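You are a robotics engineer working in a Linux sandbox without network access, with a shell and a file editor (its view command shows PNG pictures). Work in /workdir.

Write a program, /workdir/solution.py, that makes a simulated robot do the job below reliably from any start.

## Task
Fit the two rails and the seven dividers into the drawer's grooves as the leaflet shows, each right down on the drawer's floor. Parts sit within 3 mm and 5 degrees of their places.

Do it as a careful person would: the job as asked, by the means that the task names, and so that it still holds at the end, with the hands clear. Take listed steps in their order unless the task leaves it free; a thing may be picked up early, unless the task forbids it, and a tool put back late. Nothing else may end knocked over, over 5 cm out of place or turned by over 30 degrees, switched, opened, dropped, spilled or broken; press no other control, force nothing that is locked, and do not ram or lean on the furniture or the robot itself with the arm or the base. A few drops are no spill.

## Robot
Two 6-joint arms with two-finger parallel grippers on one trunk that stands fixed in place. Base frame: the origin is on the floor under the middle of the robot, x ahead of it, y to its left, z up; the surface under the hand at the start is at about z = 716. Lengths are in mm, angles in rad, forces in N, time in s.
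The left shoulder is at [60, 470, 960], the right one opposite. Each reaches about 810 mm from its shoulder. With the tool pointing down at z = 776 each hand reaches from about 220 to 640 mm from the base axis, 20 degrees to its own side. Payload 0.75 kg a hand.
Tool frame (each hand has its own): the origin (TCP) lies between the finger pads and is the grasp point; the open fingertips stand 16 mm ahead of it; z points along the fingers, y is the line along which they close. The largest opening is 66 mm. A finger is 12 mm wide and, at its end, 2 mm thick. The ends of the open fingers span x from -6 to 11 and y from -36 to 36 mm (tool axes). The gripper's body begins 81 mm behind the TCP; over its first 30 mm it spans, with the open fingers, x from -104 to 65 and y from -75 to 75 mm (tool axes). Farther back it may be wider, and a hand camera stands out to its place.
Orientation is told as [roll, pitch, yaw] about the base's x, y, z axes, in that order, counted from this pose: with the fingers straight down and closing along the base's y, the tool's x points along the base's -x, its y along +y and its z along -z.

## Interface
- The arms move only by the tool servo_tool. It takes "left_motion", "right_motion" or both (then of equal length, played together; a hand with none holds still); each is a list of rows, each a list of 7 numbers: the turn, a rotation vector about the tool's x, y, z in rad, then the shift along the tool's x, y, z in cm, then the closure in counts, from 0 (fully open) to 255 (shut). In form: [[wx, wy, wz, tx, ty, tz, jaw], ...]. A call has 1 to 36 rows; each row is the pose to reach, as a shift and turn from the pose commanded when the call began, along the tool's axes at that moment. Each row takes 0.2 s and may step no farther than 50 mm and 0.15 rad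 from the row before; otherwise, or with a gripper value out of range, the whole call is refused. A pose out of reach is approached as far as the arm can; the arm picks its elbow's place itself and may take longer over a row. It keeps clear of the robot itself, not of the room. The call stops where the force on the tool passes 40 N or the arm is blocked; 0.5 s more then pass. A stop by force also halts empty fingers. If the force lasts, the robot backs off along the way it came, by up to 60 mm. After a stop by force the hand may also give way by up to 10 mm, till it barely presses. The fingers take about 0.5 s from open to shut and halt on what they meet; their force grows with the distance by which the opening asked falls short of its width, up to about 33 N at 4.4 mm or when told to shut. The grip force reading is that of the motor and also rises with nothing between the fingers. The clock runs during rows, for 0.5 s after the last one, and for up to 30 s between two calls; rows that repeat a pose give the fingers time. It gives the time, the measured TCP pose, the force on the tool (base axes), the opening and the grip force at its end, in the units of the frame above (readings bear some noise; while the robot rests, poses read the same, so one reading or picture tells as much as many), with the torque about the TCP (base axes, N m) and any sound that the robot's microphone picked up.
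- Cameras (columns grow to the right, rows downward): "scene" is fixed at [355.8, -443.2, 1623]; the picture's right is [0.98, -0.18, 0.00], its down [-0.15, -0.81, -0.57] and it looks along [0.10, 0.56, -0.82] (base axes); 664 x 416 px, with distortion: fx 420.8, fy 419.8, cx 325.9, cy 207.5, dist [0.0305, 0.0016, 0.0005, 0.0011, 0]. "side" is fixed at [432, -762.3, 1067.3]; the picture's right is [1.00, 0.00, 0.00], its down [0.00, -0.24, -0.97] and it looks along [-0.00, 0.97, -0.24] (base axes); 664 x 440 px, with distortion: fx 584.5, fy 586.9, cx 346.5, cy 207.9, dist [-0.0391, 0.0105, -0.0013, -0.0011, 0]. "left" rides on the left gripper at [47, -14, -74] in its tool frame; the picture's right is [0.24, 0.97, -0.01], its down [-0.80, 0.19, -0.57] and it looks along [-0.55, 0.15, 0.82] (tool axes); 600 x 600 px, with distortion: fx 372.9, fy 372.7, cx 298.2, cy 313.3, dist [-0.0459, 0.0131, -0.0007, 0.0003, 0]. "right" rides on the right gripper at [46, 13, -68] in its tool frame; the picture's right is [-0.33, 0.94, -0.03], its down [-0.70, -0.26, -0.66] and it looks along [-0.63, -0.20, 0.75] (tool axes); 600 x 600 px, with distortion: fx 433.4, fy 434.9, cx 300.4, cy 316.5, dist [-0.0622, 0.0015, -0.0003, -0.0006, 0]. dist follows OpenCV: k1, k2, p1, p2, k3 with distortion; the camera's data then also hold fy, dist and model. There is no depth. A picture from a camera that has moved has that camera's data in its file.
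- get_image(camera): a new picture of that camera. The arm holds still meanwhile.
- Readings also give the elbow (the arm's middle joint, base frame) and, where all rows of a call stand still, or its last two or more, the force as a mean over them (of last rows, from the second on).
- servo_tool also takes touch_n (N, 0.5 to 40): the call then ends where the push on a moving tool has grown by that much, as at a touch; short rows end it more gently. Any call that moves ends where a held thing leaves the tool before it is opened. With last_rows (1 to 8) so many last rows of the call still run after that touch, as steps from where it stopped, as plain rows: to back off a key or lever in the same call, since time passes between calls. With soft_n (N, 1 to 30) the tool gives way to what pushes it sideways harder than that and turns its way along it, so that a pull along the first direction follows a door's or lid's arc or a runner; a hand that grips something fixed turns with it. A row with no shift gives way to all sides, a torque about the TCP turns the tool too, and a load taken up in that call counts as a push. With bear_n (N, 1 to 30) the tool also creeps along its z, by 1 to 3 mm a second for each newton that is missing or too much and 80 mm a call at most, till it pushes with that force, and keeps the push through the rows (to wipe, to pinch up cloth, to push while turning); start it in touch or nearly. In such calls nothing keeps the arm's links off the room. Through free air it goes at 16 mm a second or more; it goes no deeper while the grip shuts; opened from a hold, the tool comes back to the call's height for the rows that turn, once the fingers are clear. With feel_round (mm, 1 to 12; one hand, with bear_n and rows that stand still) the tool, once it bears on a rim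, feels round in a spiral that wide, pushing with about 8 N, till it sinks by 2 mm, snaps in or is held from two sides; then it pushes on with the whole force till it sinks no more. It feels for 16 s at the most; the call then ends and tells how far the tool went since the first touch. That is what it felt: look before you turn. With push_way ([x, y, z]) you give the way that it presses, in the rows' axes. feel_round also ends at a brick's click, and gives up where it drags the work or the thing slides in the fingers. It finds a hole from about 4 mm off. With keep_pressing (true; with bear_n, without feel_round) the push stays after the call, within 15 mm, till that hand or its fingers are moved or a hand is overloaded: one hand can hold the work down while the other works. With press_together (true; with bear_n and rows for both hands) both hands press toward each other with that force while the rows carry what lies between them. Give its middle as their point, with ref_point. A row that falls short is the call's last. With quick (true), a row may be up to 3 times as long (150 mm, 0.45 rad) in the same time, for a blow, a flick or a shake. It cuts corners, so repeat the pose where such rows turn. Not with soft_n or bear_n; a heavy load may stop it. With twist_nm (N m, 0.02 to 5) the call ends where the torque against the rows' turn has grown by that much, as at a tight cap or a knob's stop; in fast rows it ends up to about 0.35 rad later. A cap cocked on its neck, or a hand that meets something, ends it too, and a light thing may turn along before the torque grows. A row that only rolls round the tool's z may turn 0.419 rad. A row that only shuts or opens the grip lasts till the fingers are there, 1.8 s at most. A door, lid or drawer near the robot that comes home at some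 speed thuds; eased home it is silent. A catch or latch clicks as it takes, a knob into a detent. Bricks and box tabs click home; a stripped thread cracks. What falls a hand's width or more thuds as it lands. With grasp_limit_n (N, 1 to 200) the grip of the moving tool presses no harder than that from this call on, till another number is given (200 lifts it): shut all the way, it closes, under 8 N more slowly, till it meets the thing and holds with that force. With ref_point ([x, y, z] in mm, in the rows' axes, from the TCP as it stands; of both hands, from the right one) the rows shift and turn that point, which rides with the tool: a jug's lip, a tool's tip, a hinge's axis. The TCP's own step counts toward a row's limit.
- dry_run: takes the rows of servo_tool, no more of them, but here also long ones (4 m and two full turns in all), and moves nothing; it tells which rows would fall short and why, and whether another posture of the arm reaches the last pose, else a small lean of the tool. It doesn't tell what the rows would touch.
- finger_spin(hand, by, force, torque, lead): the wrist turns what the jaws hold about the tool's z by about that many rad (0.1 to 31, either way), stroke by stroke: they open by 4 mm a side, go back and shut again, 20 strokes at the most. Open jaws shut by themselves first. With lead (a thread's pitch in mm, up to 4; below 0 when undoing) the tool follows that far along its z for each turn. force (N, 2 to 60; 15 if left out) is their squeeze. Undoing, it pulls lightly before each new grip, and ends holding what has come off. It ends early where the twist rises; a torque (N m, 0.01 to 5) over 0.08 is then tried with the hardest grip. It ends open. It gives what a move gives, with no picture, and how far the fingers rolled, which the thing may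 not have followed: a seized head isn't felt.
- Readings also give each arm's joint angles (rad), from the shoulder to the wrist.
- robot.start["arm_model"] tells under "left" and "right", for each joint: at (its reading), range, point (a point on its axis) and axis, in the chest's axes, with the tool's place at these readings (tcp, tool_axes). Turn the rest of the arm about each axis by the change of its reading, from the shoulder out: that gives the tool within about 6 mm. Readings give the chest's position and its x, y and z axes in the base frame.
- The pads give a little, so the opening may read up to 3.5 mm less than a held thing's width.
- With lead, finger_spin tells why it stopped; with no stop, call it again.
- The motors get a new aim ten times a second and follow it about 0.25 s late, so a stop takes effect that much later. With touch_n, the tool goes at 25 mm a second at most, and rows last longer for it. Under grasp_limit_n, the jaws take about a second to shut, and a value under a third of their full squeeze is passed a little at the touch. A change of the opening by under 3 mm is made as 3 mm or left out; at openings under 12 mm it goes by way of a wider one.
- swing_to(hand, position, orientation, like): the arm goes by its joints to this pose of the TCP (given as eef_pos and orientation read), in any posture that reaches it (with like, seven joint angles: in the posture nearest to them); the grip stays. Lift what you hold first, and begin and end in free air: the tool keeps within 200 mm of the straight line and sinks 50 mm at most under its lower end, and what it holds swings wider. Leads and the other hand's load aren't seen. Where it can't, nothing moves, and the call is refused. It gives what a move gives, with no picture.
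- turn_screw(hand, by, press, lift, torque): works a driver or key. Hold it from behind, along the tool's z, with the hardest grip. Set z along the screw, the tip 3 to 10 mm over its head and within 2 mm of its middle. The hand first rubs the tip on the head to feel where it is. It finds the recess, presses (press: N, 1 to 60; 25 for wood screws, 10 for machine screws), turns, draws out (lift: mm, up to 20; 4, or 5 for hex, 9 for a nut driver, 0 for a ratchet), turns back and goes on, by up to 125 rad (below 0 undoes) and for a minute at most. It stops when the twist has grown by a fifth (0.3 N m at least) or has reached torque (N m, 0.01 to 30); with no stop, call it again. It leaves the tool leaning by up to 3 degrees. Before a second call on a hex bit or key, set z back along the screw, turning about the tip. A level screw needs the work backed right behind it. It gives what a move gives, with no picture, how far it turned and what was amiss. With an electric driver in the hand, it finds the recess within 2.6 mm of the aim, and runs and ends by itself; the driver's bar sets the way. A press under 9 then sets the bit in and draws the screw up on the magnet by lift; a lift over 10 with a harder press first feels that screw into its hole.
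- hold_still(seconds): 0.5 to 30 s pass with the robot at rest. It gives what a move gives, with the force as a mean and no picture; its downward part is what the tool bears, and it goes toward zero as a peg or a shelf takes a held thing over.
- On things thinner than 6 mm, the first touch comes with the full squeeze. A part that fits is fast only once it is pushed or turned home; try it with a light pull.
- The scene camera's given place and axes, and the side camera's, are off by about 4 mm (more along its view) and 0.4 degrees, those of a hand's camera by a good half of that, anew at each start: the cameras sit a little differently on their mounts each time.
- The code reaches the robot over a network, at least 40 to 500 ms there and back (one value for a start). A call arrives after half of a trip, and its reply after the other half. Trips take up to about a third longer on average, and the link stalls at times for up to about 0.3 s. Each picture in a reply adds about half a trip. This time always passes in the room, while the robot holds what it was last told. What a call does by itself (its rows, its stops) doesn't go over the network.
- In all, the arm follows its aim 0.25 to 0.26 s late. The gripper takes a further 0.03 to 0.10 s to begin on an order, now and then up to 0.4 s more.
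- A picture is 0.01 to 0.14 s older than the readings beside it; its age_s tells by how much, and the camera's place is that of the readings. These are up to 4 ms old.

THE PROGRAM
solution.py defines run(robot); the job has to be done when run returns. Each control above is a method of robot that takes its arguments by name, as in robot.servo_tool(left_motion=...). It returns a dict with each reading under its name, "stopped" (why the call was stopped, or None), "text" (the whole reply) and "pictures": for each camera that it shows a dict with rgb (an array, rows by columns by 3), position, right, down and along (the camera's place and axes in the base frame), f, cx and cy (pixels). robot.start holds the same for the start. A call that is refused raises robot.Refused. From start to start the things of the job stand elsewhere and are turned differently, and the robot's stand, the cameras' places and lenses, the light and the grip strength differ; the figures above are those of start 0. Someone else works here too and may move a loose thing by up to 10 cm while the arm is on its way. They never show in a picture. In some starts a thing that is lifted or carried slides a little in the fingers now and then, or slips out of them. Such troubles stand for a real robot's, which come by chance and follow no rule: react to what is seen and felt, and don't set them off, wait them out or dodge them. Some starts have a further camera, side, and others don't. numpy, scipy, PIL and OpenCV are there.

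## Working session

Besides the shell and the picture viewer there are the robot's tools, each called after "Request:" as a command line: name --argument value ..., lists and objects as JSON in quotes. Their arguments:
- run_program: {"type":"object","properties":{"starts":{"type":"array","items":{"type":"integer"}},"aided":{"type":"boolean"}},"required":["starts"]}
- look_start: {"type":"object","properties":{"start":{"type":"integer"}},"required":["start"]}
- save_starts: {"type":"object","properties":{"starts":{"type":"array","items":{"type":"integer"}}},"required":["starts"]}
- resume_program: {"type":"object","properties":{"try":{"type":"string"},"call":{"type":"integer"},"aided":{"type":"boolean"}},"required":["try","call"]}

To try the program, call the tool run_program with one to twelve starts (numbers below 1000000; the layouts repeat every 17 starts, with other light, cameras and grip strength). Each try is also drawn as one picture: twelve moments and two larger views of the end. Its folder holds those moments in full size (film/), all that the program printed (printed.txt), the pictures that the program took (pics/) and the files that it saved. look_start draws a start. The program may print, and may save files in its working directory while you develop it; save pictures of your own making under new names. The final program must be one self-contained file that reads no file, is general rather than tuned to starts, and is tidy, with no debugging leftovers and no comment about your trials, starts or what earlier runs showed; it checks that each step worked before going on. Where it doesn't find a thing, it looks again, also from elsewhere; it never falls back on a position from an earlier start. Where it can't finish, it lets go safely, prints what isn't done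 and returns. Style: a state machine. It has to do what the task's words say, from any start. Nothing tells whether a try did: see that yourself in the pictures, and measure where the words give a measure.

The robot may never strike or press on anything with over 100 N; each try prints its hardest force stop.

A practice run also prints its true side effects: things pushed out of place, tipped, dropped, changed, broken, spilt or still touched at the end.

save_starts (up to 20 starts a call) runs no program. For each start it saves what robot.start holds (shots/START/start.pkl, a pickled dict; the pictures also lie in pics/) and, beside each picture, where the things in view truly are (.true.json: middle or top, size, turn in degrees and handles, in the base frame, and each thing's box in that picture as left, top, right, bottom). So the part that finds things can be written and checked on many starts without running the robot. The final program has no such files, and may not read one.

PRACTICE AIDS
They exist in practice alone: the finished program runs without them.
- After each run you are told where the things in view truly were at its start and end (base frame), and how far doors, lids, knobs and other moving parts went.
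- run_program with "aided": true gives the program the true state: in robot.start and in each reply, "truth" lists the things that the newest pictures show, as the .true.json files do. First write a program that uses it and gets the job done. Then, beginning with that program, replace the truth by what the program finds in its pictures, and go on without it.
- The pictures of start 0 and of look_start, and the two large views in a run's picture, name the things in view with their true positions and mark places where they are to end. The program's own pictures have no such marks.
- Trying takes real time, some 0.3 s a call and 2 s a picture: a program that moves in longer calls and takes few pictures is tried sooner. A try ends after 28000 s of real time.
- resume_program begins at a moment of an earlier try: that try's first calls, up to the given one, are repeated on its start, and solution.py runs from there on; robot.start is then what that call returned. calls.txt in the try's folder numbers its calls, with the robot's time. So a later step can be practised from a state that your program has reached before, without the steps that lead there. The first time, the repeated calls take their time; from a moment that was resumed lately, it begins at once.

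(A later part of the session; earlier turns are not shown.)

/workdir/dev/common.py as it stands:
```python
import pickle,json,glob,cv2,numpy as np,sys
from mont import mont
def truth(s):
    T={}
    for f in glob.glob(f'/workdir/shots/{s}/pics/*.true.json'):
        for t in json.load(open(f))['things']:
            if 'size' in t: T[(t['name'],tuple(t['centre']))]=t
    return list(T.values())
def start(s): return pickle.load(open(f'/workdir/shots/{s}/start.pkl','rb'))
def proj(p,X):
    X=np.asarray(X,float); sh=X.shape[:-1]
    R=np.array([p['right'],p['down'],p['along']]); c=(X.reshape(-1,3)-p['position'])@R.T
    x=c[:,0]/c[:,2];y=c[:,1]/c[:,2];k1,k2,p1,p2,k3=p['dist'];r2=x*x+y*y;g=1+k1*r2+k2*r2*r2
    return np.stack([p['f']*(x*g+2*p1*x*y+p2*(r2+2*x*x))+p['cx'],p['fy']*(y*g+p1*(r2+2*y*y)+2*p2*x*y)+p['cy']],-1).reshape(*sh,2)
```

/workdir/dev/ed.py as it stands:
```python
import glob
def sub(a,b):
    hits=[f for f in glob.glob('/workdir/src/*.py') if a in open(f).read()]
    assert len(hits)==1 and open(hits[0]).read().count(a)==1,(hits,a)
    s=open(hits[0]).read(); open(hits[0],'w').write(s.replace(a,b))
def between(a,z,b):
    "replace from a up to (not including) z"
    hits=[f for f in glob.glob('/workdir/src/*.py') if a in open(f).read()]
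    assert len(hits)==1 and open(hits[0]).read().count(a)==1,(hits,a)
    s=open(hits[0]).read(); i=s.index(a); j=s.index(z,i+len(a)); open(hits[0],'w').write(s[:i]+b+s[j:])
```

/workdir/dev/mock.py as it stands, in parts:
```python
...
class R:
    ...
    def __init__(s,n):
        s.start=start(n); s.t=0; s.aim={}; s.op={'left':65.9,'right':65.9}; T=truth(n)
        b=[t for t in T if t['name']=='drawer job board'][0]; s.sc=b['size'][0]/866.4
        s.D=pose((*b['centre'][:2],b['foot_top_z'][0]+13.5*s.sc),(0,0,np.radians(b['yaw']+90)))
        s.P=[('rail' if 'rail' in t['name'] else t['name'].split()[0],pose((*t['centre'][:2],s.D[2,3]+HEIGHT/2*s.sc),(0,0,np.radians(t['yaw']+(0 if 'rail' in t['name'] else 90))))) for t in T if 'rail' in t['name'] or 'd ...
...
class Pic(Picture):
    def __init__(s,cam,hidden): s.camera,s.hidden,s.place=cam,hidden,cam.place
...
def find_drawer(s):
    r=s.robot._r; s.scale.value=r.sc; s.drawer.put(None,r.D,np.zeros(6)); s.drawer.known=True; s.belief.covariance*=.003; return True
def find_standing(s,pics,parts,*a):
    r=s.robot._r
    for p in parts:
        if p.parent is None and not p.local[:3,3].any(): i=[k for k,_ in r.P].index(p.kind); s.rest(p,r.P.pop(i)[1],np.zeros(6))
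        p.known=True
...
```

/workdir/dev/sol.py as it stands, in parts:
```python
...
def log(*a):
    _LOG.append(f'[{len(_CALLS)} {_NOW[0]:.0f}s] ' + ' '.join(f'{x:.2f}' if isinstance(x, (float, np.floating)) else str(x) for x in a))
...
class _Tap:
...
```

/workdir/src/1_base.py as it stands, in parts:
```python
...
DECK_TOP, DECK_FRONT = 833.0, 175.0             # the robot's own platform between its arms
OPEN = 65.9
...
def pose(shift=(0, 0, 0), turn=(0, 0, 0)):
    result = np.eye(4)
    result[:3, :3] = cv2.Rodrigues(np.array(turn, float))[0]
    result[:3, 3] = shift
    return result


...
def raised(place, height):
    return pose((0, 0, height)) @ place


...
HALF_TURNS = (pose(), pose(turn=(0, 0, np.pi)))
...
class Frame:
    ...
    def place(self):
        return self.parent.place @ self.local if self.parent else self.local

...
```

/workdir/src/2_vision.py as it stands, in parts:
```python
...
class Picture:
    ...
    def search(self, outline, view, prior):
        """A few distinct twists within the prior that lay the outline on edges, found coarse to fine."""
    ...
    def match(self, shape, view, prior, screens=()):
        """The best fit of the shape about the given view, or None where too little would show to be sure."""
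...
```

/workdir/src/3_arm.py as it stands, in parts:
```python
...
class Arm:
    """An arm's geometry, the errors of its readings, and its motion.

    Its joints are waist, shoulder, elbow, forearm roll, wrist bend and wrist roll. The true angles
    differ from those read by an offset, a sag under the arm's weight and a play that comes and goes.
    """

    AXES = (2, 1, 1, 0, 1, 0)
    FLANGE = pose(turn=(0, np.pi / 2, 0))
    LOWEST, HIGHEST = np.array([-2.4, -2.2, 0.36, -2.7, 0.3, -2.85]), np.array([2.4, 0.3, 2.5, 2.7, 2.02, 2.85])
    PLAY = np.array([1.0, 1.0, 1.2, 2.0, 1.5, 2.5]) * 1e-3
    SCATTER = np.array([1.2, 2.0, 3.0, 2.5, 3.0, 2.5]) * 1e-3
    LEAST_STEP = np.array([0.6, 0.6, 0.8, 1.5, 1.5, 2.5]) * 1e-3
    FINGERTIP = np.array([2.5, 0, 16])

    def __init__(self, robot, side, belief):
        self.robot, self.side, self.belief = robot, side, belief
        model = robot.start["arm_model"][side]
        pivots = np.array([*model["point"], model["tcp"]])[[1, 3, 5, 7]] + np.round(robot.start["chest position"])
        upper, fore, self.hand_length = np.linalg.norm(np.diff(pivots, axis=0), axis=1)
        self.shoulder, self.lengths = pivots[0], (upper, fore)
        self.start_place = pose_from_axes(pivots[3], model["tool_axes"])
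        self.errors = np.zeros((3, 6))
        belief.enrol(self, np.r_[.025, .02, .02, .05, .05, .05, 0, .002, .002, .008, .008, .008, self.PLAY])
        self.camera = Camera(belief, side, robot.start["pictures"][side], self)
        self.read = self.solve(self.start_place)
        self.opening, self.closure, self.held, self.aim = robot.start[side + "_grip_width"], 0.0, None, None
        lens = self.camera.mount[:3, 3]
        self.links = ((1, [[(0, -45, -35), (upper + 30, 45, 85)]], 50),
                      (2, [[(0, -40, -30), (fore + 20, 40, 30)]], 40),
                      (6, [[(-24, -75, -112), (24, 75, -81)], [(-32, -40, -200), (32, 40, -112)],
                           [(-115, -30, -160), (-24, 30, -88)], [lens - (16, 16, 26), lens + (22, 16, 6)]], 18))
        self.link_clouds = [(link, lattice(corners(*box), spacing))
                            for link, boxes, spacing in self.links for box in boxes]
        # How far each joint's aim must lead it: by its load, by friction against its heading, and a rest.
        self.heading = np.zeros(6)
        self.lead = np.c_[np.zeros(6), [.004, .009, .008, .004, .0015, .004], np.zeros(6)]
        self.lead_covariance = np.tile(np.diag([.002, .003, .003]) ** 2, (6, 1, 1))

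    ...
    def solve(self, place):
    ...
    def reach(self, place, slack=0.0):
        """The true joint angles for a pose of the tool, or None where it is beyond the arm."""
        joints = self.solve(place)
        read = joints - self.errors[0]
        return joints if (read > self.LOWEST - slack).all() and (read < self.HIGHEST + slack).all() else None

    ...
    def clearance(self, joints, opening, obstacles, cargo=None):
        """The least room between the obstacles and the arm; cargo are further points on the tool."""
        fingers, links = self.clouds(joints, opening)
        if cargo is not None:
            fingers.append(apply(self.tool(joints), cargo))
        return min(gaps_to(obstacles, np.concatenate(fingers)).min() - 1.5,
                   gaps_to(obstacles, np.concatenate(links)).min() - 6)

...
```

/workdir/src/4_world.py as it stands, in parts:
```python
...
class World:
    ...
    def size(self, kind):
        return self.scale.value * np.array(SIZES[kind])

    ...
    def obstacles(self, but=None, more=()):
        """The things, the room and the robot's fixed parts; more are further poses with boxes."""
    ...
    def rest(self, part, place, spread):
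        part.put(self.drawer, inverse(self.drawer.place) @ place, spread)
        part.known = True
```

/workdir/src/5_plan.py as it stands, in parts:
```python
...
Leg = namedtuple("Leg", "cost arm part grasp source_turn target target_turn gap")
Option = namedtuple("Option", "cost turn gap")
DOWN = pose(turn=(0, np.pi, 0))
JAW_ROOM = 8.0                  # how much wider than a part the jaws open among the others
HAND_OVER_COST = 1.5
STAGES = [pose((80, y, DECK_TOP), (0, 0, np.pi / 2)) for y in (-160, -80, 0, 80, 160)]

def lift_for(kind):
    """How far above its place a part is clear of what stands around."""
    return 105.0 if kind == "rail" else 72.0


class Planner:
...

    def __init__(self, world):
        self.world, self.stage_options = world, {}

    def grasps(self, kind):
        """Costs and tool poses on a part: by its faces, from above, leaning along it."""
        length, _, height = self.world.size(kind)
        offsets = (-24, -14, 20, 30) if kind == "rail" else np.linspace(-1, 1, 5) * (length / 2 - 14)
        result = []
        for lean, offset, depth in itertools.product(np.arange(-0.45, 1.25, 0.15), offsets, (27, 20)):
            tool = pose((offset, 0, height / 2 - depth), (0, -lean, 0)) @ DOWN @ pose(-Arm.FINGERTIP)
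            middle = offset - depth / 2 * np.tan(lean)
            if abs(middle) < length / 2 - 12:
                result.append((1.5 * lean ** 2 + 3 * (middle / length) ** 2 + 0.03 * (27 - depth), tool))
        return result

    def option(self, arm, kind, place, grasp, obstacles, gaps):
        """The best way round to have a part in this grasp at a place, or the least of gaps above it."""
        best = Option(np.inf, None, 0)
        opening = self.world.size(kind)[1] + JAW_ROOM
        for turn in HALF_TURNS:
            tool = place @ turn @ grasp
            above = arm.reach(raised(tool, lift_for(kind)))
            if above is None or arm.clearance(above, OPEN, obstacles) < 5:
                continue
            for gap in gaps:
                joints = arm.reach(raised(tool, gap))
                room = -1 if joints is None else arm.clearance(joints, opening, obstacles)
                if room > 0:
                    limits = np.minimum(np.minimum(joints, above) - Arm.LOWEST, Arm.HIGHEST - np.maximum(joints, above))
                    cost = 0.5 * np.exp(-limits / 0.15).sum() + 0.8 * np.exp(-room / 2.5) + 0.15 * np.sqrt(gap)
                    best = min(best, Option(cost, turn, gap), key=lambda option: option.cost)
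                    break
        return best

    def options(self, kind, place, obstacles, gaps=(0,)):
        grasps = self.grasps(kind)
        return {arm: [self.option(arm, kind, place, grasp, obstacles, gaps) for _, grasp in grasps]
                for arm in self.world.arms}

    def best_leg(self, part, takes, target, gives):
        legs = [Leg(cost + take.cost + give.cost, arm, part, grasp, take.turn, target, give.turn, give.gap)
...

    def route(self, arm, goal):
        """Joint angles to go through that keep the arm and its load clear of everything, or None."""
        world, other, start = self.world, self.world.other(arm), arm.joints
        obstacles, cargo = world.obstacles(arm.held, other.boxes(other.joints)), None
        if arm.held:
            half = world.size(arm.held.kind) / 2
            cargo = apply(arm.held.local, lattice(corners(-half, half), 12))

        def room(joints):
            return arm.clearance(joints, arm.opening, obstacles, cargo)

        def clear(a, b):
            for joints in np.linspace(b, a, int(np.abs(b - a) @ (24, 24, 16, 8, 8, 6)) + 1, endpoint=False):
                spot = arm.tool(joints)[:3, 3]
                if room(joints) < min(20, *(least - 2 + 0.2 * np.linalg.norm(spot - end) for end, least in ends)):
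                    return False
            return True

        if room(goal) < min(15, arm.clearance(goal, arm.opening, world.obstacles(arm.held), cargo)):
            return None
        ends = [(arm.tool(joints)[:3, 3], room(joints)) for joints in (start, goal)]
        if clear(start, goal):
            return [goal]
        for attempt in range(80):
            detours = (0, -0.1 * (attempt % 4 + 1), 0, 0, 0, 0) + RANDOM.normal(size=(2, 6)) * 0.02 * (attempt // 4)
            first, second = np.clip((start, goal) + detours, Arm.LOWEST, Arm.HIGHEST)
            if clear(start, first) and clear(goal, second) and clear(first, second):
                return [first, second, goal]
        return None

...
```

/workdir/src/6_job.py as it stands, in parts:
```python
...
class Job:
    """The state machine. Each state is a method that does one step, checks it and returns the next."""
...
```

```bash
cd /workdir && cat > dev/reach.py <<'E'
from mock import *
def setup(n,upto):
    r=R(n); r.job=j=Job(sol._Tap(r)); w=j.world; w.find_drawer(); w.find_standing(0,w.parts)
    for s,p in list(zip(w.slots,w.parts))[:upto]: w.rest(p,s.place,np.zeros(6)); s.part=p
    return j,w
def table(j,kind,place,obs,arms=(0,1),offs=None,depths=(27,20,14)):
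    w=j.world; L,T,H=w.size(kind)
    for a in [w.arms[i] for i in arms]:
      for ti,turn in enumerate(HALF_TURNS):
        for off in offs or (0,-(L/2-14)):
          for depth in depths:
            row=[]
            for lean in np.arange(0,1.45,.15):
                g=pose((off,0,H/2-depth),(0,-lean,0))@DOWN@pose(-Arm.FINGERTIP); t=place@turn@g; q=a.solve(t); q2=a.solve(raised(t,lift_for(kind)))
                bad=lambda q:''.join(str(i) for i in range(6) if not Arm.LOWEST[i]<q[i]<Arm.HIGHEST[i])
                row.append(f'{bad(q)}/{bad(q2)}' if bad(q) or bad(q2) else f'({a.clearance(q,T+JAW_ROOM,obs):.0f})')
            if any(not x.startswith('2') for x in row): print(a.side[0],ti,round(off),depth,' '.join(f'{x:>7}' for x in row))
if __name__=='__main__':
    j,w=setup(14,0); table(j,'rail',w.slots[0].place,w.obstacles(),offs=(-24,30),depths=(20,)); print()
    for p in w.parts[:2]: print(p.place[:3,3]); table(j,'rail',p.place,w.obstacles(p),offs=(-24,-70),depths=(20,))
    for n in(10,14): print(n); j,w=setup(n,7); table(j,'medium',w.slots[7].place,w.obstacles())
E
./py dev/reach.py
```

```text
r 0 -24 20     2/2     2/2     2/2     2/2      /2     (2)    (-6)    (-6)    (-6)    (-6)
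r 0 30 20     2/2     2/2     2/2     2/2     2/2     2/2     2/2     (0)    (-6)    (-6)

[633.   227.   754.57]
l 1 -24 20     2/2    (23)    (18)    (14)    (12)      4/     4/4      5/     35/   35/35
l 1 -70 20    (27)    (23)    (18)    (14)      4/     4/4      /4     35/    35/5   35/35
[650.   299.   754.57]
l 1 -24 20      /2    (27)    (26)    (25)      4/     4/4   345/4   35/35   35/35   35/35
l 1 -70 20    (27)    (27)    (26)    (25)      4/    34/4    35/4   35/35   35/35   35/35
10
l 1 0 27     2/2     2/2     2/2     2/2     2/2     2/2     2/2    (-6)    (-6)    (-6)
l 1 0 20     2/2     2/2     2/2     2/2     2/2     2/2     2/2    (-6)    (-6)    (-6)
l 1 0 14     2/2     2/2     2/2     2/2     2/2     2/2     2/2    (-6)    (-6)    (-6)
l 1 -26 27     2/2     2/2     2/2     2/2     2/2     2/2    (-6)    (-6)    (-6)    (-6)
l 1 -26 20     2/2     2/2     2/2     2/2     2/2     2/2    (-6)    (-6)    (-6)    (-6)
l 1 -26 14     2/2     2/2     2/2     2/2     2/2     2/2    (-6)    (-6)    (-6)    (-6)
14
l 1 -26 27     2/2     2/2     2/2     2/2     2/2     2/2     2/2    (-6)    (-6)    (-6)
l 1 -26 20     2/2     2/2     2/2     2/2     2/2     2/2     2/2    (-6)    (-6)    (-6)
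l 1 -26 14     2/2     2/2     2/2     2/2     2/2     2/2     2/2    (-6)    (-6)    (-6)
```

```bash
cd /workdir && ./py - <<'E'
from reach import *
import reach
print(start(0)['arm_model']['left']['range'],start(0)['arm_model']['left']['at'])
j,w=setup(0,0); print(w.arms[0].read)
src=open('dev/reach.py').read().replace('np.arange(0,1.45,.15)','-np.arange(0,1.45,.15)').replace("f'({a.clearance(q,T+JAW_ROOM,obs):.0f})'","f'g{next((g for g in range(0,80,4) if a.clearance(a.solve(raised(t,g)),T+JAW_ROOM,obs)>0),99)}'").split("if __name__")[0]; exec(src)
j,w=setup(14,0); table(j,'rail',w.slots[0].place,w.obstacles(),offs=(-24,24,60),depths=(20,)); print()
for n in(3,10,14): print(n); j,w=setup(n,7); table(j,'medium',w.slots[7].place,w.obstacles(),offs=(0,13,26),depths=(20,14))
print('m4'); table(j,'medium',w.slots[8].place,w.obstacles(),offs=(0,13,26),depths=(20,14))
j,w=setup(14,4); print('s1'); table(j,'short',w.slots[4].place,w.obstacles(),offs=(0,15),depths=(20,14))
E
```

```text
[[-3.05433, 3.05433], [-1.81514, 1.22173], [0.0, 0.0], [0.03491, 3.10669], [-3.05433, 3.05433], [-1.8326, 2.19911], [-3.05433, 3.05433]] [1.05418, 0.2817, 0.0, 1.16239, 0.00035, 1.7202, 1.04912]
[-1.05 -1.09  0.97  0.    1.72 -1.05]
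r 1 -24 20     2/2     2/2     2/2     2/2     2/2     2/2     g52     g72     g99     g99
r 1 24 20     2/2     2/2     2/2     2/2      g0     g20     g40     g72     g99     g99
r 1 60 20     2/2     2/2     2/2      g0      g0      g0     g24     g52     g68     g99

3
l 0 0 20     2/2     2/2     2/2     2/2     2/2     g32     g56     g99     g99     g99
l 0 0 14     2/2     2/2     2/2     2/2     2/2     g24     g48     g72     g99     g99
l 0 13 20     2/2     2/2     2/2     2/2     g12     g32     g56     g99     g99     g99
l 0 13 14     2/2     2/2     2/2     2/2      g4     g24     g48     g72     g99     g99
l 0 26 20     2/2     2/2     2/2     2/2     g20     g32     g56     g99     g99     g99
l 0 26 14     2/2     2/2     2/2     2/2     g12     g24     g48     g72     g99     g99
10
l 0 0 20     2/2     2/2     2/2     2/2     2/2     2/2     2/2     g99     g99     g99
l 0 0 14     2/2     2/2     2/2     2/2     2/2     2/2     2/2     g72     g99     g99
l 0 13 20     2/2     2/2     2/2     2/2     2/2     2/2     g56     g99     g99     g99
l 0 13 14     2/2     2/2     2/2     2/2     2/2     2/2     g48     g72     g99     g99
l 0 26 20     2/2     2/2     2/2     2/2     2/2      /2     g56     g99     g99     g99
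l 0 26 14     2/2     2/2     2/2     2/2     2/2      /2     g48     g72     g99     g99
14
l 0 13 20     2/2     2/2     2/2     2/2     2/2     2/2     2/2      2/     g99     g99
l 0 13 14     2/2     2/2     2/2     2/2     2/2     2/2     2/2      2/     g99     g99
l 0 26 20     2/2     2/2     2/2     2/2     2/2     2/2     2/2     g99     g99     g99
l 0 26 14     2/2     2/2     2/2     2/2     2/2     2/2     2/2     g72     g99     g99
m4
r 0 0 20     2/2     2/2     2/2     2/2     2/2      g8     g20     g52     g99     g99
r 0 0 14     2/2     2/2     2/2     2/2     2/2      g0     g16     g48     g76     g99
r 0 13 20     2/2     2/2     2/2     2/2     2/2     g16     g32     g60     g99     g99
r 0 13 14     2/2     2/2     2/2     2/2     2/2      g8     g24     g56     g76     g99
r 0 26 20     2/2     2/2     2/2     2/2     g20     g20     g44     g68     g99     g99
r 0 26 14     2/2     2/2     2/2     2/2     g12     g16     g36     g64     g99     g99
s1
l 1 0 20     2/2     2/2     2/2      /2     g12     g32     g52     g99     g99     g99
l 1 0 14     2/2     2/2     2/2      /2      g4     g24     g48     g99     g99     g99
l 1 15 20     2/2     2/2     2/2     g16     g20     g20     g28     g60     g99     g99
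l 1 15 14     2/2     2/2     2/2     g12     g12     g16     g24     g52     g99     g99
```

```bash
cd /workdir && ./py - <<'E'
from reach import *
Arm.LOWEST[2]=.28
src=open('dev/reach.py').read().replace('np.arange(0,1.45,.15)','np.arange(.4,1.25,.08)').replace("f'({a.clearance(q,T+JAW_ROOM,obs):.0f})'","f'g{next((g for g in range(0,80,2) if a.clearance(a.solve(raised(t,g)),T+JAW_ROOM,obs)>0),99)}'").split("if __name__")[0]; exec(src)
print(np.arange(.4,1.25,.08))
j,w=setup(14,0); table(j,'rail',w.slots[0].place,w.obstacles(),offs=(-24,-65),depths=(20,)); print()
for n in(3,10,14): print(n); j,w=setup(n,7); table(j,'medium',w.slots[7].place,w.obstacles(),offs=(0,-13,-26),depths=(20,14))
print('m4'); table(j,'medium',w.slots[8].place,w.obstacles(),offs=(0,-13,-26),depths=(20,14))
j,w=setup(14,4); print('s1'); table(j,'short',w.slots[4].place,w.obstacles(),offs=(0,-15),depths=(20,14));print('s3'); table(j,'short',w.slots[5].place,w.obstacles(),offs=(0,-15),depths=(20,14))
E
```

```text
[0.4  0.48 0.56 0.64 0.72 0.8  0.88 0.96 1.04 1.12 1.2 ]
r 0 -24 20     2/2     2/2      /2      g0      g0      g2     g20     g30     g40     g48     g56
r 0 -65 20      /2      g0      g0      g0      g8     g16     g22     g30     g38     g46     g54

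3
l 1 0 20     2/2     2/2     2/2      /2     g12     g22     g30     g40     g48     g58     g66
l 1 0 14     2/2     2/2     2/2      /2      g6     g16     g24     g34     g42     g52     g60
l 1 -13 20     2/2     2/2      /2     g10     g12     g22     g30     g40     g48     g58     g66
l 1 -13 14     2/2     2/2      /2      g4      g6     g16     g24     g34     g42     g52     g60
l 1 -26 20     2/2     2/2     g18     g20     g20     g22     g30     g40     g48     g58     g66
l 1 -26 14     2/2     2/2     g12     g14     g14     g16     g24     g34     g42     g52     g60
10
l 1 0 20     2/2     2/2     2/2     2/2     2/2     2/2     2/2     g40     g50     g58     g66
l 1 0 14     2/2     2/2     2/2     2/2     2/2     2/2     2/2     g34     g44     g52     g60
l 1 -13 20     2/2     2/2     2/2     2/2     2/2     2/2     g32     g40     g50     g58     g66
l 1 -13 14     2/2     2/2     2/2     2/2     2/2     2/2     g26     g34     g44     g52     g60
l 1 -26 20     2/2     2/2     2/2     2/2     2/2     g22     g32     g40     g50     g58     g66
l 1 -26 14     2/2     2/2     2/2     2/2     2/2     g16     g26     g34     g44     g52     g60
14
l 1 -13 20     2/2     2/2     2/2     2/2     2/2     2/2     2/2     2/2      2/     g50     g58
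l 1 -13 14     2/2     2/2     2/2     2/2     2/2     2/2     2/2     2/2      2/     g44     g52
l 1 -26 20     2/2     2/2     2/2     2/2     2/2     2/2     2/2     g34     g42     g50     g58
l 1 -26 14     2/2     2/2     2/2     2/2     2/2     2/2     2/2     g28     g36     g44     g52
m4
r 1 0 20     2/2     2/2     2/2     2/2      g6     g14     g24     g32     g40     g48     g56
r 1 0 14     2/2     2/2     2/2     2/2      g0      g8     g18     g26     g34     g42     g50
r 1 -13 20     2/2     2/2     2/2      /2     g12     g14     g22     g30     g40     g48     g56
r 1 -13 14     2/2     2/2     2/2      /2      g6      g8     g16     g24     g34     g42     g50
r 1 -26 20     2/2     2/2      /2     g20     g20     g22     g22     g24     g24     g26     g32
r 1 -26 14     2/2     2/2      /2     g14     g14     g16     g16     g18     g18     g20     g26
s1
l 0 0 20     2/2      g0      g4      g6      g8     g14     g22     g28     g36     g46     g58
l 0 0 14     2/2      g0      g0      g0      g2      g8     g16     g22     g30     g40     g52
l 0 -15 20     g16     g18     g18     g20     g20     g22     g24     g34     g44     g54     g64
l 0 -15 14     g10     g12     g12     g14     g14     g16     g18     g28     g38     g48     g58
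s3
l 0 0 20     2/2     2/2     2/2     2/2     2/2     2/2     g14     g26     g36     g46     g58
l 0 0 14     2/2     2/2     2/2     2/2     2/2     2/2      g8     g20     g30     g40     g52
l 0 -15 20     2/2     2/2     2/2     2/2     2/2     g22     g24     g34     g44     g54     g64
l 0 -15 14     2/2     2/2     2/2     2/2     2/2     g16     g18     g28     g38     g48     g58
r 0 0 20     2/2     2/2     2/2     2/2     2/2     g10     g14     g24     g34     g44     g56
r 0 0 14     2/2     2/2     2/2     2/2     2/2      g4      g8     g18     g28     g38     g50
r 0 -15 20     2/2     2/2     2/2      /2     g20     g22     g22     g32     g42     g52     g62
r 0 -15 14     2/2     2/2     2/2      /2     g14     g16     g16     g26     g36     g46     g56
```

```bash
cd /workdir && ./py - <<'E'
from ed import *
sub('np.array([-2.4, -2.2, 0.36,','np.array([-2.4, -2.2, 0.3,')
between('''    def __init__(self, world):
        self.world, self.stage_options''','    def route(self','''    def __init__(self, world):
        self.world = world

    def grasps(self, kind):
        """Costs and tool poses on a part, the cheapest first: by its faces, from above, leaning along it."""
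        length, _, height = self.world.size(kind)
        offsets = (-30, -18, 20, 30) if kind == "rail" else np.linspace(-1, 1, 5) * (length / 2 - 13)
        result = []
        for lean, offset, depth in itertools.product(np.arange(-0.48, 1.15, 0.08), offsets, (26, 20, 15)):
            tool = pose((offset, 0, height / 2 - depth), (0, -lean, 0)) @ DOWN @ pose(-Arm.FINGERTIP)
            result.append((1.5 * lean ** 2 + 3 * (offset / length) ** 2 + 0.003 * (26 - depth) ** 2, tool))
        return sorted(result, key=lambda grasp: grasp[0])

    def option(self, arm, kind, place, grasp, obstacles, gaps):
        """The best way round to have a part in this grasp at a place, or the least of gaps above it."""
        best = Option(np.inf, None, 0)
        opening = self.world.size(kind)[1] + JAW_ROOM
        for turn in HALF_TURNS:
            tool = place @ turn @ grasp
            above = arm.reach(raised(tool, lift_for(kind)), slack=0.06)
            if above is None or arm.clearance(above, OPEN, obstacles) < 5:
                continue
            for gap in gaps:
                joints = arm.reach(raised(tool, gap), slack=0.06)
                room = -1 if joints is None else arm.clearance(joints, opening, obstacles)
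                if room > 0:
                    spare = np.minimum(np.minimum(joints, above) - Arm.LOWEST, Arm.HIGHEST - np.maximum(joints, above))
                    cost = (0.3 * np.exp(-spare / 0.15) + 0.2 * np.exp(-spare / 0.03)).sum()
                    cost += 0.8 * np.exp(-room / 2.5) + 0.15 * np.sqrt(gap)
                    best = min(best, Option(cost, turn, gap), key=lambda option: option.cost)
                    break
        return best

    def next_leg(self, slot, parts):
        """The first leg of the best way of one of the parts into the slot, straight or by the deck."""
        world, kind, grasps = self.world, slot.kind, self.grasps(slot.kind)

        def options(place, part=None, gaps=(0,)):
            obstacles = world.obstacles(part)
            return lru_cache(None)(lambda arm, number: self.option(arm, kind, place, grasps[number][1], obstacles, gaps))

        def improve(best, part, takes, target, gives, extra=0.0):
            for (number, (cost, grasp)), arm in itertools.product(enumerate(grasps), world.arms):
                if extra + cost < best.cost and extra + cost + gives(arm, number).cost < best.cost:
                    take, give = takes(arm, number), gives(arm, number)
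                    leg = Leg(extra + cost + take.cost + give.cost, arm, part, grasp, take.turn, target, give.turn, give.gap)
                    best = min(best, leg, key=lambda leg: leg.cost)
            return best

        best = nothing = Leg(np.inf, *[None] * 7)
        fits = options(slot.place, gaps=range(0, 37, 4))
        sources = [(part, options(part.place, part)) for part in parts]
        for source in sources:
            best = improve(best, *source, None, fits)
        for stage in STAGES if best.cost > HAND_OVER_COST else ():
            stage = raised(stage, world.size(kind)[2] / 2)
            there = options(stage)
            onward = improve(nothing, None, there, None, fits, HAND_OVER_COST).cost
            for source in sources:
                best = improve(best, *source, stage, there, onward)
        return None if best is nothing else best

''')
E
./build; ./mockall
```

```text
1549 solution.py
0: All parts are fitted.
   745 s cpu 23 r2l0.05 r1l0.05 l2r1.56D l2l0.01 l5r0.31 s1r1.73D s1l0.02 s3r1.87D s3l0.02 s5r2.00s12 m2r1.69D m2l0.02 m4r1.71D m4l0.20
1: All parts are fitted.
   762 s cpu 20 r2l0.06 r1l0.06 l2r1.53D l2l0.02 l5r0.27 s1r1.54D s1l0.02 s3r1.56D s3l0.02 s5r0.34 m2r1.54D m2l0.02 m4r1.65D m4l0.12
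2: All parts are fitted.
   716 s cpu 17 r2l0.06 r1l0.05 l2r1.53D l2l0.01 l5r0.03 s1r1.54D s1l0.02 s3r0.92 s5r0.05 m2r1.68D m2l0.05 m4r0.62
3: All parts are fitted.
   696 s cpu 17 r2l1.75D r2r0.23 r1l0.52 l2r1.18 l5r0.06 s1r1.73D s1l0.22 s3r0.59 s5r0.03 m2r3.43D m2l1.87s12 m4r0.33
4: All parts are fitted.
   674 s cpu 16 r2l1.65D r2r0.12 r1l0.15 l2r0.24 l5r0.05 s1r1.56D s1l0.05 s3r0.18 s5r0.03 m2r2.25D m2l0.64 m4r0.16
5: All parts are fitted.
   665 s cpu 18 r2l2.14D r2r0.61 r1l0.15 l2r1.61 l5r0.03 s1r1.56D s1l0.05 s3r1.39 s5r0.07 m2r2.14D m2l0.60 m4r2.73
6: All parts are fitted.
   768 s cpu 21 r2l0.09 r1l0.06 l2r1.84D l2l0.01 l5r0.03 s1r1.55D s1l0.02 s3r1.68D s3l0.06 s5r0.28 m2r1.61D m2l0.09 m4r2.46D m4l0.93
7: All parts are fitted.
   675 s cpu 16 r2l1.61D r2r0.09 r1l0.37 l2r0.27 l5r0.15 s1r1.68D s1l0.15 s3r0.17 s5r0.03 m2r2.31s12 m4r0.15
8: All parts are fitted.
   651 s cpu 16 r2l0.09 r1l0.10 l2r0.33 l5r0.02 s1r1.53D s1l0.02 s3r0.37 s5r0.04 m2r1.56D m2l0.02 m4r0.49
9: All parts are fitted.
   662 s cpu 16 r2l0.08 r1l0.09 l2r0.18 l5r0.04 s1r1.54D s1l0.03 s3r0.36 s5r0.03 m2r1.59D m2l0.02 m4r0.17
10: Not done: medium divider in groove 2, medium divider in groove 4
   781 s cpu 27 r2l2.05D r2r0.47 r1l1.77D r1r0.18 l2r1.64D l2l0.12 l5r0.03 s1r2.12D s1l0.61 s3r1.52 s5r0.05
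11: All parts are fitted.
   795 s cpu 23 r2l0.05 r1l0.05 l2r1.53D l2l0.02 l5r0.30 s1r1.86D s1l0.02 s3r1.65D s3l0.02 s5r1.94D s5l0.06 m2r1.53D m2l0.02 m4r1.58D m4l0.07
12: All parts are fitted.
   747 s cpu 21 r2l0.06 r1l0.06 l2r1.53D l2l0.02 l5r0.40 s1r1.71D s1l0.03 s3r1.77D s3l0.02 s5r1.01 m2r1.53D m2l0.02 m4r1.57D m4l0.06
13: All parts are fitted.
   675 s cpu 19 r2l0.06 r1l0.05 l2r1.56D l2l0.02 l5r0.06 s1r1.55D s1l0.02 s3r0.52 s5r0.03 m2r1.69D m2l0.02 m4r0.23
14: Not done: medium divider in groove 2, medium divider in groove 4
   742 s cpu 27 r2l2.66D r2r1.01 r1l1.93D r1r0.31 l2r1.75D l2l0.21 l5r0.03 s1r2.47D s1l0.95 s3r2.51s12 s5r0.14
15: All parts are fitted.
   670 s cpu 16 r2l0.07 r1l0.05 l2r0.15 l5r0.46 s1r1.54D s1l0.02 s3r0.08 s5r0.05 m2r1.72D m2l0.08 m4r0.22
16: All parts are fitted.
   622 s cpu 14 r2l1.61D r2r0.08 r1l0.95 l2r0.06 l5r0.05 s1r1.59 s3r0.07 s5r0.02 m2r1.31 m4r0.12
```

```bash
cd /workdir && ./py - <<'E'
from ed import *
sub('STAGES = [pose((80, y, DECK_TOP), (0, 0, np.pi / 2)) for y in (-160, -80, 0, 80, 160)]','STAGES = [pose((70, y, DECK_TOP), (0, 0, np.pi / 2 + yaw)) for yaw in (0, -0.55, 0.55) for y in (0, -130, 130)]')
E
./build; ./py dev/mock.py 10 14
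```

```text
1549 solution.py
10: All parts are fitted.
   793 s cpu 19 r2l2.01D r2r0.46 r1l1.76D r1r0.18 l2r1.64D l2l0.12 l5r0.03 s1r2.13D s1l0.61 s3r1.52 s5r0.05 m2r4.31D m2l2.76s24 m4r1.38
14: All parts are fitted.
   795 s cpu 21 r2l2.54D r2r0.92 r1l1.91D r1r0.31 l2r1.76D l2l0.22 l5r0.04 s1r2.45D s1l0.93 s3r2.51s12 s5r0.14 m2r4.74D m2l3.21s36 m4r3.59D m4r2.04s20
```

Request:
run_program --starts '[9,0,14,10,13,3]' --aided true

```text
start 9: the program ran to its end; ended at 1042 s after 471 calls; force stops 0; side effects: none; picture: runs/010_start9/film.png
truly, at the start (base frame, mm): grooved rail middle [351.0, 292.0, 754.0], turned -176.0 degrees; grooved rail middle [341.0, 369.0, 754.0], turned 169.0 degrees; long divider middle [305.0, -195.0, 754.0], turned 94.0 degrees; long divider middle [308.0, -246.0, 754.0], turned 94.0 degrees; short divider middle [448.0, -186.0, 754.0], turned 94.0 degrees; short divider middle [452.0, -236.0, 754.0], turned 94.0 degrees; short divider middle [447.0, -266.0, 754.0], turned 111.0 degrees; medium divider middle [311.0, -297.0, 754.0], turned 94.0 degrees; medium divider middle [315.0, -348.0, 754.0], turned 94.0 degrees; cutlery drawer middle [367.0, 59.0, 777.0], turned -86.0 degrees; drawer job board middle [368.0, 37.0, 730.0], turned -86.0 degrees; drawer leaflet middle [640.0, 81.0, 920.0], turned -86.0 degrees; drawer leaflet riser middle [642.0, 81.0, 752.0], turned -86.0 degrees
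truly, at the end (base frame, mm): grooved rail middle [408.0, 38.0, 763.0], turned -86.0 degrees; grooved rail middle [345.0, 34.0, 763.0], turned 94.0 degrees; long divider middle [293.0, 77.0, 763.0], turned -86.0 degrees; long divider middle [302.0, -62.0, 763.0], turned 94.0 degrees; short divider middle [370.0, 129.0, 763.0], turned -86.0 degrees; short divider middle [382.0, -57.0, 763.0], turned 94.0 degrees; short divider middle [376.0, 36.0, 763.0], turned 94.0 degrees; medium divider middle [311.0, -297.0, 754.0], turned 94.0 degrees; medium divider middle [315.0, -348.0, 754.0], turned 94.0 degrees; cutlery drawer middle [367.0, 58.0, 777.0], turned -86.0 degrees; drawer job board middle [368.0, 37.0, 730.0], turned -86.0 degrees; drawer leaflet middle [640.0, 81.0, 920.0], turned -86.0 degrees
Not done: medium divider in groove 2, medium divider in groove 4

start 0: the program ran to its end; ended at 1095 s after 480 calls; force stops 0; side effects: none; picture: runs/010_start0/film.png
truly, at the start (base frame, mm): grooved rail middle [419.0, 415.0, 754.0], turned -167.0 degrees; grooved rail middle [403.0, 485.0, 754.0], turned -167.0 degrees; long divider middle [452.0, -91.0, 754.0], turned 103.0 degrees; long divider middle [453.0, -127.0, 754.0], turned 113.0 degrees; short divider middle [598.0, -57.0, 754.0], turned 103.0 degrees; short divider middle [610.0, -109.0, 754.0], turned 103.0 degrees; short divider middle [627.0, -183.0, 754.0], turned 110.0 degrees; medium divider middle [476.0, -194.0, 754.0], turned 103.0 degrees; medium divider middle [479.0, -224.0, 754.0], turned 112.0 degrees; cutlery drawer middle [474.0, 179.0, 778.0], turned -77.0 degrees; drawer job board middle [479.0, 157.0, 729.0], turned -77.0 degrees
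truly, at the end (base frame, mm): grooved rail middle [519.0, 166.0, 764.0], turned -77.0 degrees; grooved rail middle [455.0, 152.0, 764.0], turned 103.0 degrees; long divider middle [427.0, 46.0, 764.0], turned 103.0 degrees; long divider middle [395.0, 187.0, 764.0], turned -77.0 degrees; short divider middle [509.0, 65.0, 764.0], turned 103.0 degrees; short divider middle [487.0, 159.0, 764.0], turned -77.0 degrees; short divider middle [466.0, 252.0, 764.0], turned -77.0 degrees; medium divider middle [476.0, -194.0, 754.0], turned 103.0 degrees; medium divider middle [549.0, 223.0, 764.0], turned -77.0 degrees; cutlery drawer middle [474.0, 179.0, 778.0], turned -77.0 degrees; work light middle [355.0, -561.0, 884.0], turned -31.0 degrees; drawer job board middle [479.0, 157.0, 729.0], turned -77.0 degrees
truly, parts that move: work light switch turns from -25 (shut) to 25 (open) degrees: 25 at the start, 25 to 25 on the way, 25 at the end
Not done: medium divider in groove 4

start 14: the program ran to its end; ended at 770 s after 372 calls; force stops 0; side effects: dv short3 is still touched; picture: runs/010_start14/film.png
truly, at the start (base frame, mm): grooved rail middle [633.0, 227.0, 756.0], turned 167.0 degrees; grooved rail middle [650.0, 299.0, 756.0], turned 167.0 degrees; long divider middle [413.0, -268.0, 756.0], turned 82.0 degrees; long divider middle [419.0, -306.0, 756.0], turned 77.0 degrees; short divider middle [581.0, -289.0, 756.0], turned 77.0 degrees; short divider middle [567.0, -319.0, 756.0], turned 77.0 degrees; short divider middle [577.0, -375.0, 756.0], turned 87.0 degrees; medium divider middle [412.0, -342.0, 756.0], turned 71.0 degrees; medium divider middle [379.0, -390.0, 756.0], turned 81.0 degrees; cutlery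 drawer middle [575.0, -15.0, 780.0], turned -103.0 degrees; drawer job board middle [570.0, -37.0, 730.0], turned -103.0 degrees; work light switch middle [121.0, -636.0, 1063.0], turned to 25.0 degrees (shut -25.0, open 25.0); work light middle [139.0, -625.0, 885.0], turned -57.0 degrees
truly, at the end (base frame, mm): grooved rail middle [546.0, -32.0, 765.0], turned 77.0 degrees; grooved rail middle [612.0, -48.0, 765.0], turned 77.0 degrees; long divider middle [507.0, 28.0, 765.0], turned -104.0 degrees; long divider middle [472.0, -116.0, 765.0], turned -104.0 degrees; short divider middle [581.0, -289.0, 756.0], turned 77.0 degrees; short divider middle [567.0, -319.0, 756.0], turned 77.0 degrees; short divider middle [602.0, 56.0, 765.0], turned -103.0 degrees; medium divider middle [412.0, -342.0, 756.0], turned 71.0 degrees; medium divider middle [380.0, -390.0, 756.0], turned 81.0 degrees; cutlery drawer middle [576.0, -15.0, 780.0], turned -103.0 degrees; drawer job board middle [570.0, -37.0, 730.0], turned -103.0 degrees; drawer leaflet riser middle [835.0, -101.0, 751.0], turned -103.0 degrees; drawer leaflet middle [834.0, -100.0, 919.0], turned -103.0 degrees; work light switch middle [121.0, -636.0, 1063.0], turned to 25.0 degrees (shut -25.0, open 25.0); work light middle [139.0, -625.0, 885.0], turned -57.0 degrees
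truly, parts that move: work light switch turns from -25 (shut) to 25 (open) degrees: 25 at the start, 25 to 25 on the way, 25 at the end; work light battery release button slides from 0 (shut) to 3 (open) mm: -0 at the start, -0 to -0 on the way, -0 at the end
the left arm was stopped: None
Not done: short divider in groove 1, short divider in groove 3, short divider in groove 5, medium divider in groove 2, medium divider in groove 4

start 10: the program ran to its end; ended at 1205 s after 555 calls; force stops 0; side effects: dv medium1 is still touched; picture: runs/010_start10/film.png
truly, at the start (base frame, mm): grooved rail middle [611.0, 228.0, 763.0], turned -1.0 degrees; grooved rail middle [620.0, 303.0, 763.0], turned 166.0 degrees; long divider middle [398.0, -254.0, 763.0], turned 76.0 degrees; long divider middle [386.0, -307.0, 763.0], turned 76.0 degrees; short divider middle [549.0, -290.0, 763.0], turned 76.0 degrees; short divider middle [546.0, -322.0, 763.0], turned 76.0 degrees; short divider middle [539.0, -376.0, 763.0], turned 62.0 degrees; medium divider middle [373.0, -361.0, 763.0], turned 76.0 degrees; medium divider middle [360.0, -414.0, 763.0], turned 76.0 degrees; cutlery drawer middle [543.0, -14.0, 788.0], turned -104.0 degrees; drawer job board middle [538.0, -36.0, 737.0], turned -104.0 degrees
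truly, at the end (base frame, mm): grooved rail middle [515.0, -31.0, 773.0], turned -104.0 degrees; grooved rail middle [580.0, -48.0, 773.0], turned 76.0 degrees; long divider middle [475.0, 30.0, 773.0], turned -103.0 degrees; long divider middle [440.0, -116.0, 773.0], turned -103.0 degrees; short divider middle [548.0, -39.0, 773.0], turned 76.0 degrees; short divider middle [524.0, -136.0, 773.0], turned 75.0 degrees; short divider middle [571.0, 57.0, 773.0], turned -104.0 degrees; medium divider middle [314.0, 340.0, 967.0], turned -90.0 degrees; medium divider middle [360.0, -414.0, 763.0], turned 76.0 degrees
truly, parts that move: work light switch turns from -25 (shut) to 25 (open) degrees: 25 at the start, 25 to 25 on the way, 25 at the end
the left arm does not reach
Not done: medium divider in groove 2, medium divider in groove 4

start 13: the program ran to its end; ended at 863 s after 455 calls; force stops 0; side effects: none; picture: runs/010_start13/film.png
truly, at the start (base frame, mm): grooved rail middle [350.0, 344.0, 764.0], turned 162.0 degrees; grooved rail middle [373.0, 410.0, 764.0], turned -20.0 degrees; long divider middle [254.0, -173.0, 764.0], turned 88.0 degrees; long divider middle [252.0, -227.0, 764.0], turned 88.0 degrees; short divider middle [398.0, -202.0, 764.0], turned 71.0 degrees; short divider middle [404.0, -232.0, 764.0], turned 88.0 degrees; short divider middle [397.0, -308.0, 764.0], turned 105.0 degrees; medium divider middle [248.0, -301.0, 764.0], turned 88.0 degrees; medium divider middle [248.0, -334.0, 764.0], turned 88.0 degrees; cutlery drawer middle [347.0, 87.0, 788.0], turned -92.0 degrees; drawer job board middle [346.0, 64.0, 738.0], turned -92.0 degrees; drawer leaflet middle [618.0, 54.0,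 927.0], turned -92.0 degrees; drawer leaflet riser middle [619.0, 54.0, 760.0], turned -92.0 degrees
truly, at the end (base frame, mm): grooved rail middle [321.0, 65.0, 774.0], turned 88.0 degrees; grooved rail middle [388.0, 62.0, 774.0], turned 88.0 degrees; long divider middle [271.0, 115.0, 774.0], turned 88.0 degrees; long divider middle [266.0, -31.0, 774.0], turned 88.0 degrees; short divider middle [355.0, 63.0, 774.0], turned 88.0 degrees; short divider middle [351.0, -34.0, 774.0], turned 87.0 degrees; short divider middle [358.0, 161.0, 774.0], turned -92.0 degrees; medium divider middle [433.0, 109.0, 774.0], turned -92.0 degrees; medium divider middle [430.0, 12.0, 774.0], turned -92.0 degrees; cutlery drawer middle [347.0, 87.0, 788.0], turned -92.0 degrees; drawer job board middle [346.0, 64.0, 738.0], turned -92.0 degrees
All parts are fitted.

start 3: the program ran to its end; ended at 1082 s after 540 calls; force stops 0; side effects: dv medium1 is still touched; picture: runs/010_start3/film.png
truly, at the start (base frame, mm): grooved rail middle [539.0, 223.0, 759.0], turned -180.0 degrees; grooved rail middle [591.0, 294.0, 759.0], turned -1.0 degrees; long divider middle [359.0, -238.0, 759.0], turned 76.0 degrees; long divider middle [346.0, -306.0, 759.0], turned 75.0 degrees; short divider middle [503.0, -273.0, 759.0], turned 76.0 degrees; short divider middle [491.0, -325.0, 759.0], turned 76.0 degrees; short divider middle [478.0, -376.0, 759.0], turned 76.0 degrees; medium divider middle [334.0, -341.0, 759.0], turned 76.0 degrees; medium divider middle [321.0, -392.0, 759.0], turned 76.0 degrees; cutlery drawer middle [499.0, -7.0, 783.0], turned -104.0 degrees; drawer job board middle [493.0, -29.0, 734.0], turned -104.0 degrees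; drawer leaflet middle [757.0, -93.0, 924.0], turned -104.0 degrees
truly, at the end (base frame, mm): grooved rail middle [533.0, -39.0, 769.0], turned 76.0 degrees; grooved rail middle [469.0, -23.0, 769.0], turned -104.0 degrees; long divider middle [431.0, 35.0, 769.0], turned 76.0 degrees; long divider middle [397.0, -105.0, 769.0], turned 77.0 degrees; short divider middle [524.0, 62.0, 769.0], turned -104.0 degrees; short divider middle [479.0, -124.0, 769.0], turned 76.0 degrees; short divider middle [501.0, -31.0, 769.0], turned -104.0 degrees; medium divider middle [293.0, 334.0, 988.0], turned -90.0 degrees; medium divider middle [321.0, -392.0, 759.0], turned 76.0 degrees; work light switch middle [42.0, -626.0, 1068.0], turned to 25.0 degrees (shut -25.0, open 25.0)
truly, parts that move: work light switch turns from -25 (shut) to 25 (open) degrees: 25 at the start, 25 to 25 on the way, 25 at the end
Not done: medium divider in groove 2, medium divider in groove 4
```

```bash
cd /workdir; cat > dev/sm.py <<'E'
"summary of logs: ./py dev/sm.py 10"
import sys,glob,re,collections,numpy as np
C=collections.Counter(); S=collections.defaultdict(list)
for d in sorted(sum([glob.glob(f'runs/{a.zfill(3)}_*') for a in sys.argv[1:]],[])):
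    L=open(d+'/log.txt').read().split('\n'); ev=[]
    for l in L:
        m=re.match(r'\[(\d+) \d+s\] +(\w+) ?(.*)',l)
        if not m: continue
        n,k,r=m.groups()
        if k=='IN': C[r]+=1
        elif k=='see': w=r.split(); S[w[1]].append(float(w[5])-.003*float(w[7]))
        elif k=='SEATED':
            f=np.array(re.search(r'\[(.*)\]',r)[1].split(),float)
            if max(abs(f[2]),abs(f[5]))>1.5 or not r.endswith('True'): ev.append(f'{n}:SEAT({f[2]:.1f},{f[5]:.1f},{r.split()[-1]})')
        elif k=='feet' and not r.endswith('True'): ev.append(f'{n}:blind')
        elif k.isupper() and k not in('STATE','LEG','CAL','FINGERS') or k=='Traceback': ev.append(f'{n}:{k} {r[:40]}')
    print(d[5:],L[-2],'|','; '.join(ev)[:900])
print(sorted(C.items()))
for k,v in S.items(): print(k,np.histogram(v,np.arange(0,1.01,.05))[0])
E
./py dev/sm.py 10
```

```text
010_start0 [480 1095s] real 1593.53 cpu 101.36 | 
010_start10 [555 1205s] real 2072.16 cpu 99.73 | 96:ROCK rail 6; 162:ROCK rail 6; 331:ROCK short 6; 386:UNSEEN before pick; 403:UNSEEN before pick; 451:MISSED short 1; 474:ROCK short 6; 534:MISSED medium 1; 553:HINDERED the left arm does not reach
010_start13 [455 862s] real 1403.33 cpu 83.25 | 311:UNSEEN before pick; 356:ROCK short 6
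010_start14 [372 770s] real 1419.69 cpu 72.96 | 98:ROCK rail 6; 310:MISSED short 1; 335:MISSED short 1; 362:blind; 362:ROCK short 6; 366:blind; 366:ROCK short 12; 370:blind; 370:ROCK short 20; 371:TEXT servo_tool None ['left hand out of reach; 371:HINDERED the left arm was stopped: None
010_start3 [540 1082s] real 1907.10 cpu 90.67 | 424:MISSED medium 1; 447:MISSED medium 1; 472:MISSED medium 1; 493:MISSED medium 1; 499:blind; 510:blind; 517:MISSED medium 1; 523:blind; 529:blind; 532:blind; 535:blind; 535:MISSED medium 0
010_start9 [471 1042s] real 1660.71 cpu 99.27 | 105:blind; 105:ROCK rail 6; 108:ROCK rail 12; 111:ROCK rail 20; 290:MISSED short 1; 370:UNSEEN before pick; 387:UNSEEN before pick; 404:UNSEEN before pick; 422:UNSEEN before pick; 439:UNSEEN before pick; 456:UNSEEN before pick
[('long 0 0', 11), ('long 0 2', 1), ('long 1 0', 8), ('long 1 2', 3), ('long 1 3.50', 1), ('medium 0 0', 6), ('medium 0 2', 3), ('medium 0 3.50', 1), ('medium 1 0', 1), ('medium 1 2', 2), ('rail 0 0', 11), ('rail 0 2', 1), ('rail 1 0', 7), ('rail 1 2', 2), ('rail 1 3.50', 3), ('short 0 0', 6), ('short 0 2', 13), ('short 0 3.50', 1), ('short 1 0', 3), ('short 1 2', 9), ('short 1 3.50', 4)]
drawer [  6   1   1   0   7   5   9   7   9  39  71 203 248 220 161  78  47  16
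  17  21]
rail [  1   2   4   9  29  14  33  91 116 167 157 184 214 178 122  35  26   7
   0   0]
long [ 0  0  0  0  0  1  5  3 17 23 28 33 27 30 16  9  3  0  0  0]
short [ 0  0  1  0  5 18  7 11 23 33 54 81 67 29 30 11  1  0  0  0]
medium [ 5  1  5 10 19  5  9 15 18 18 20 17  9 15  8 10  3  0  0  0]
```

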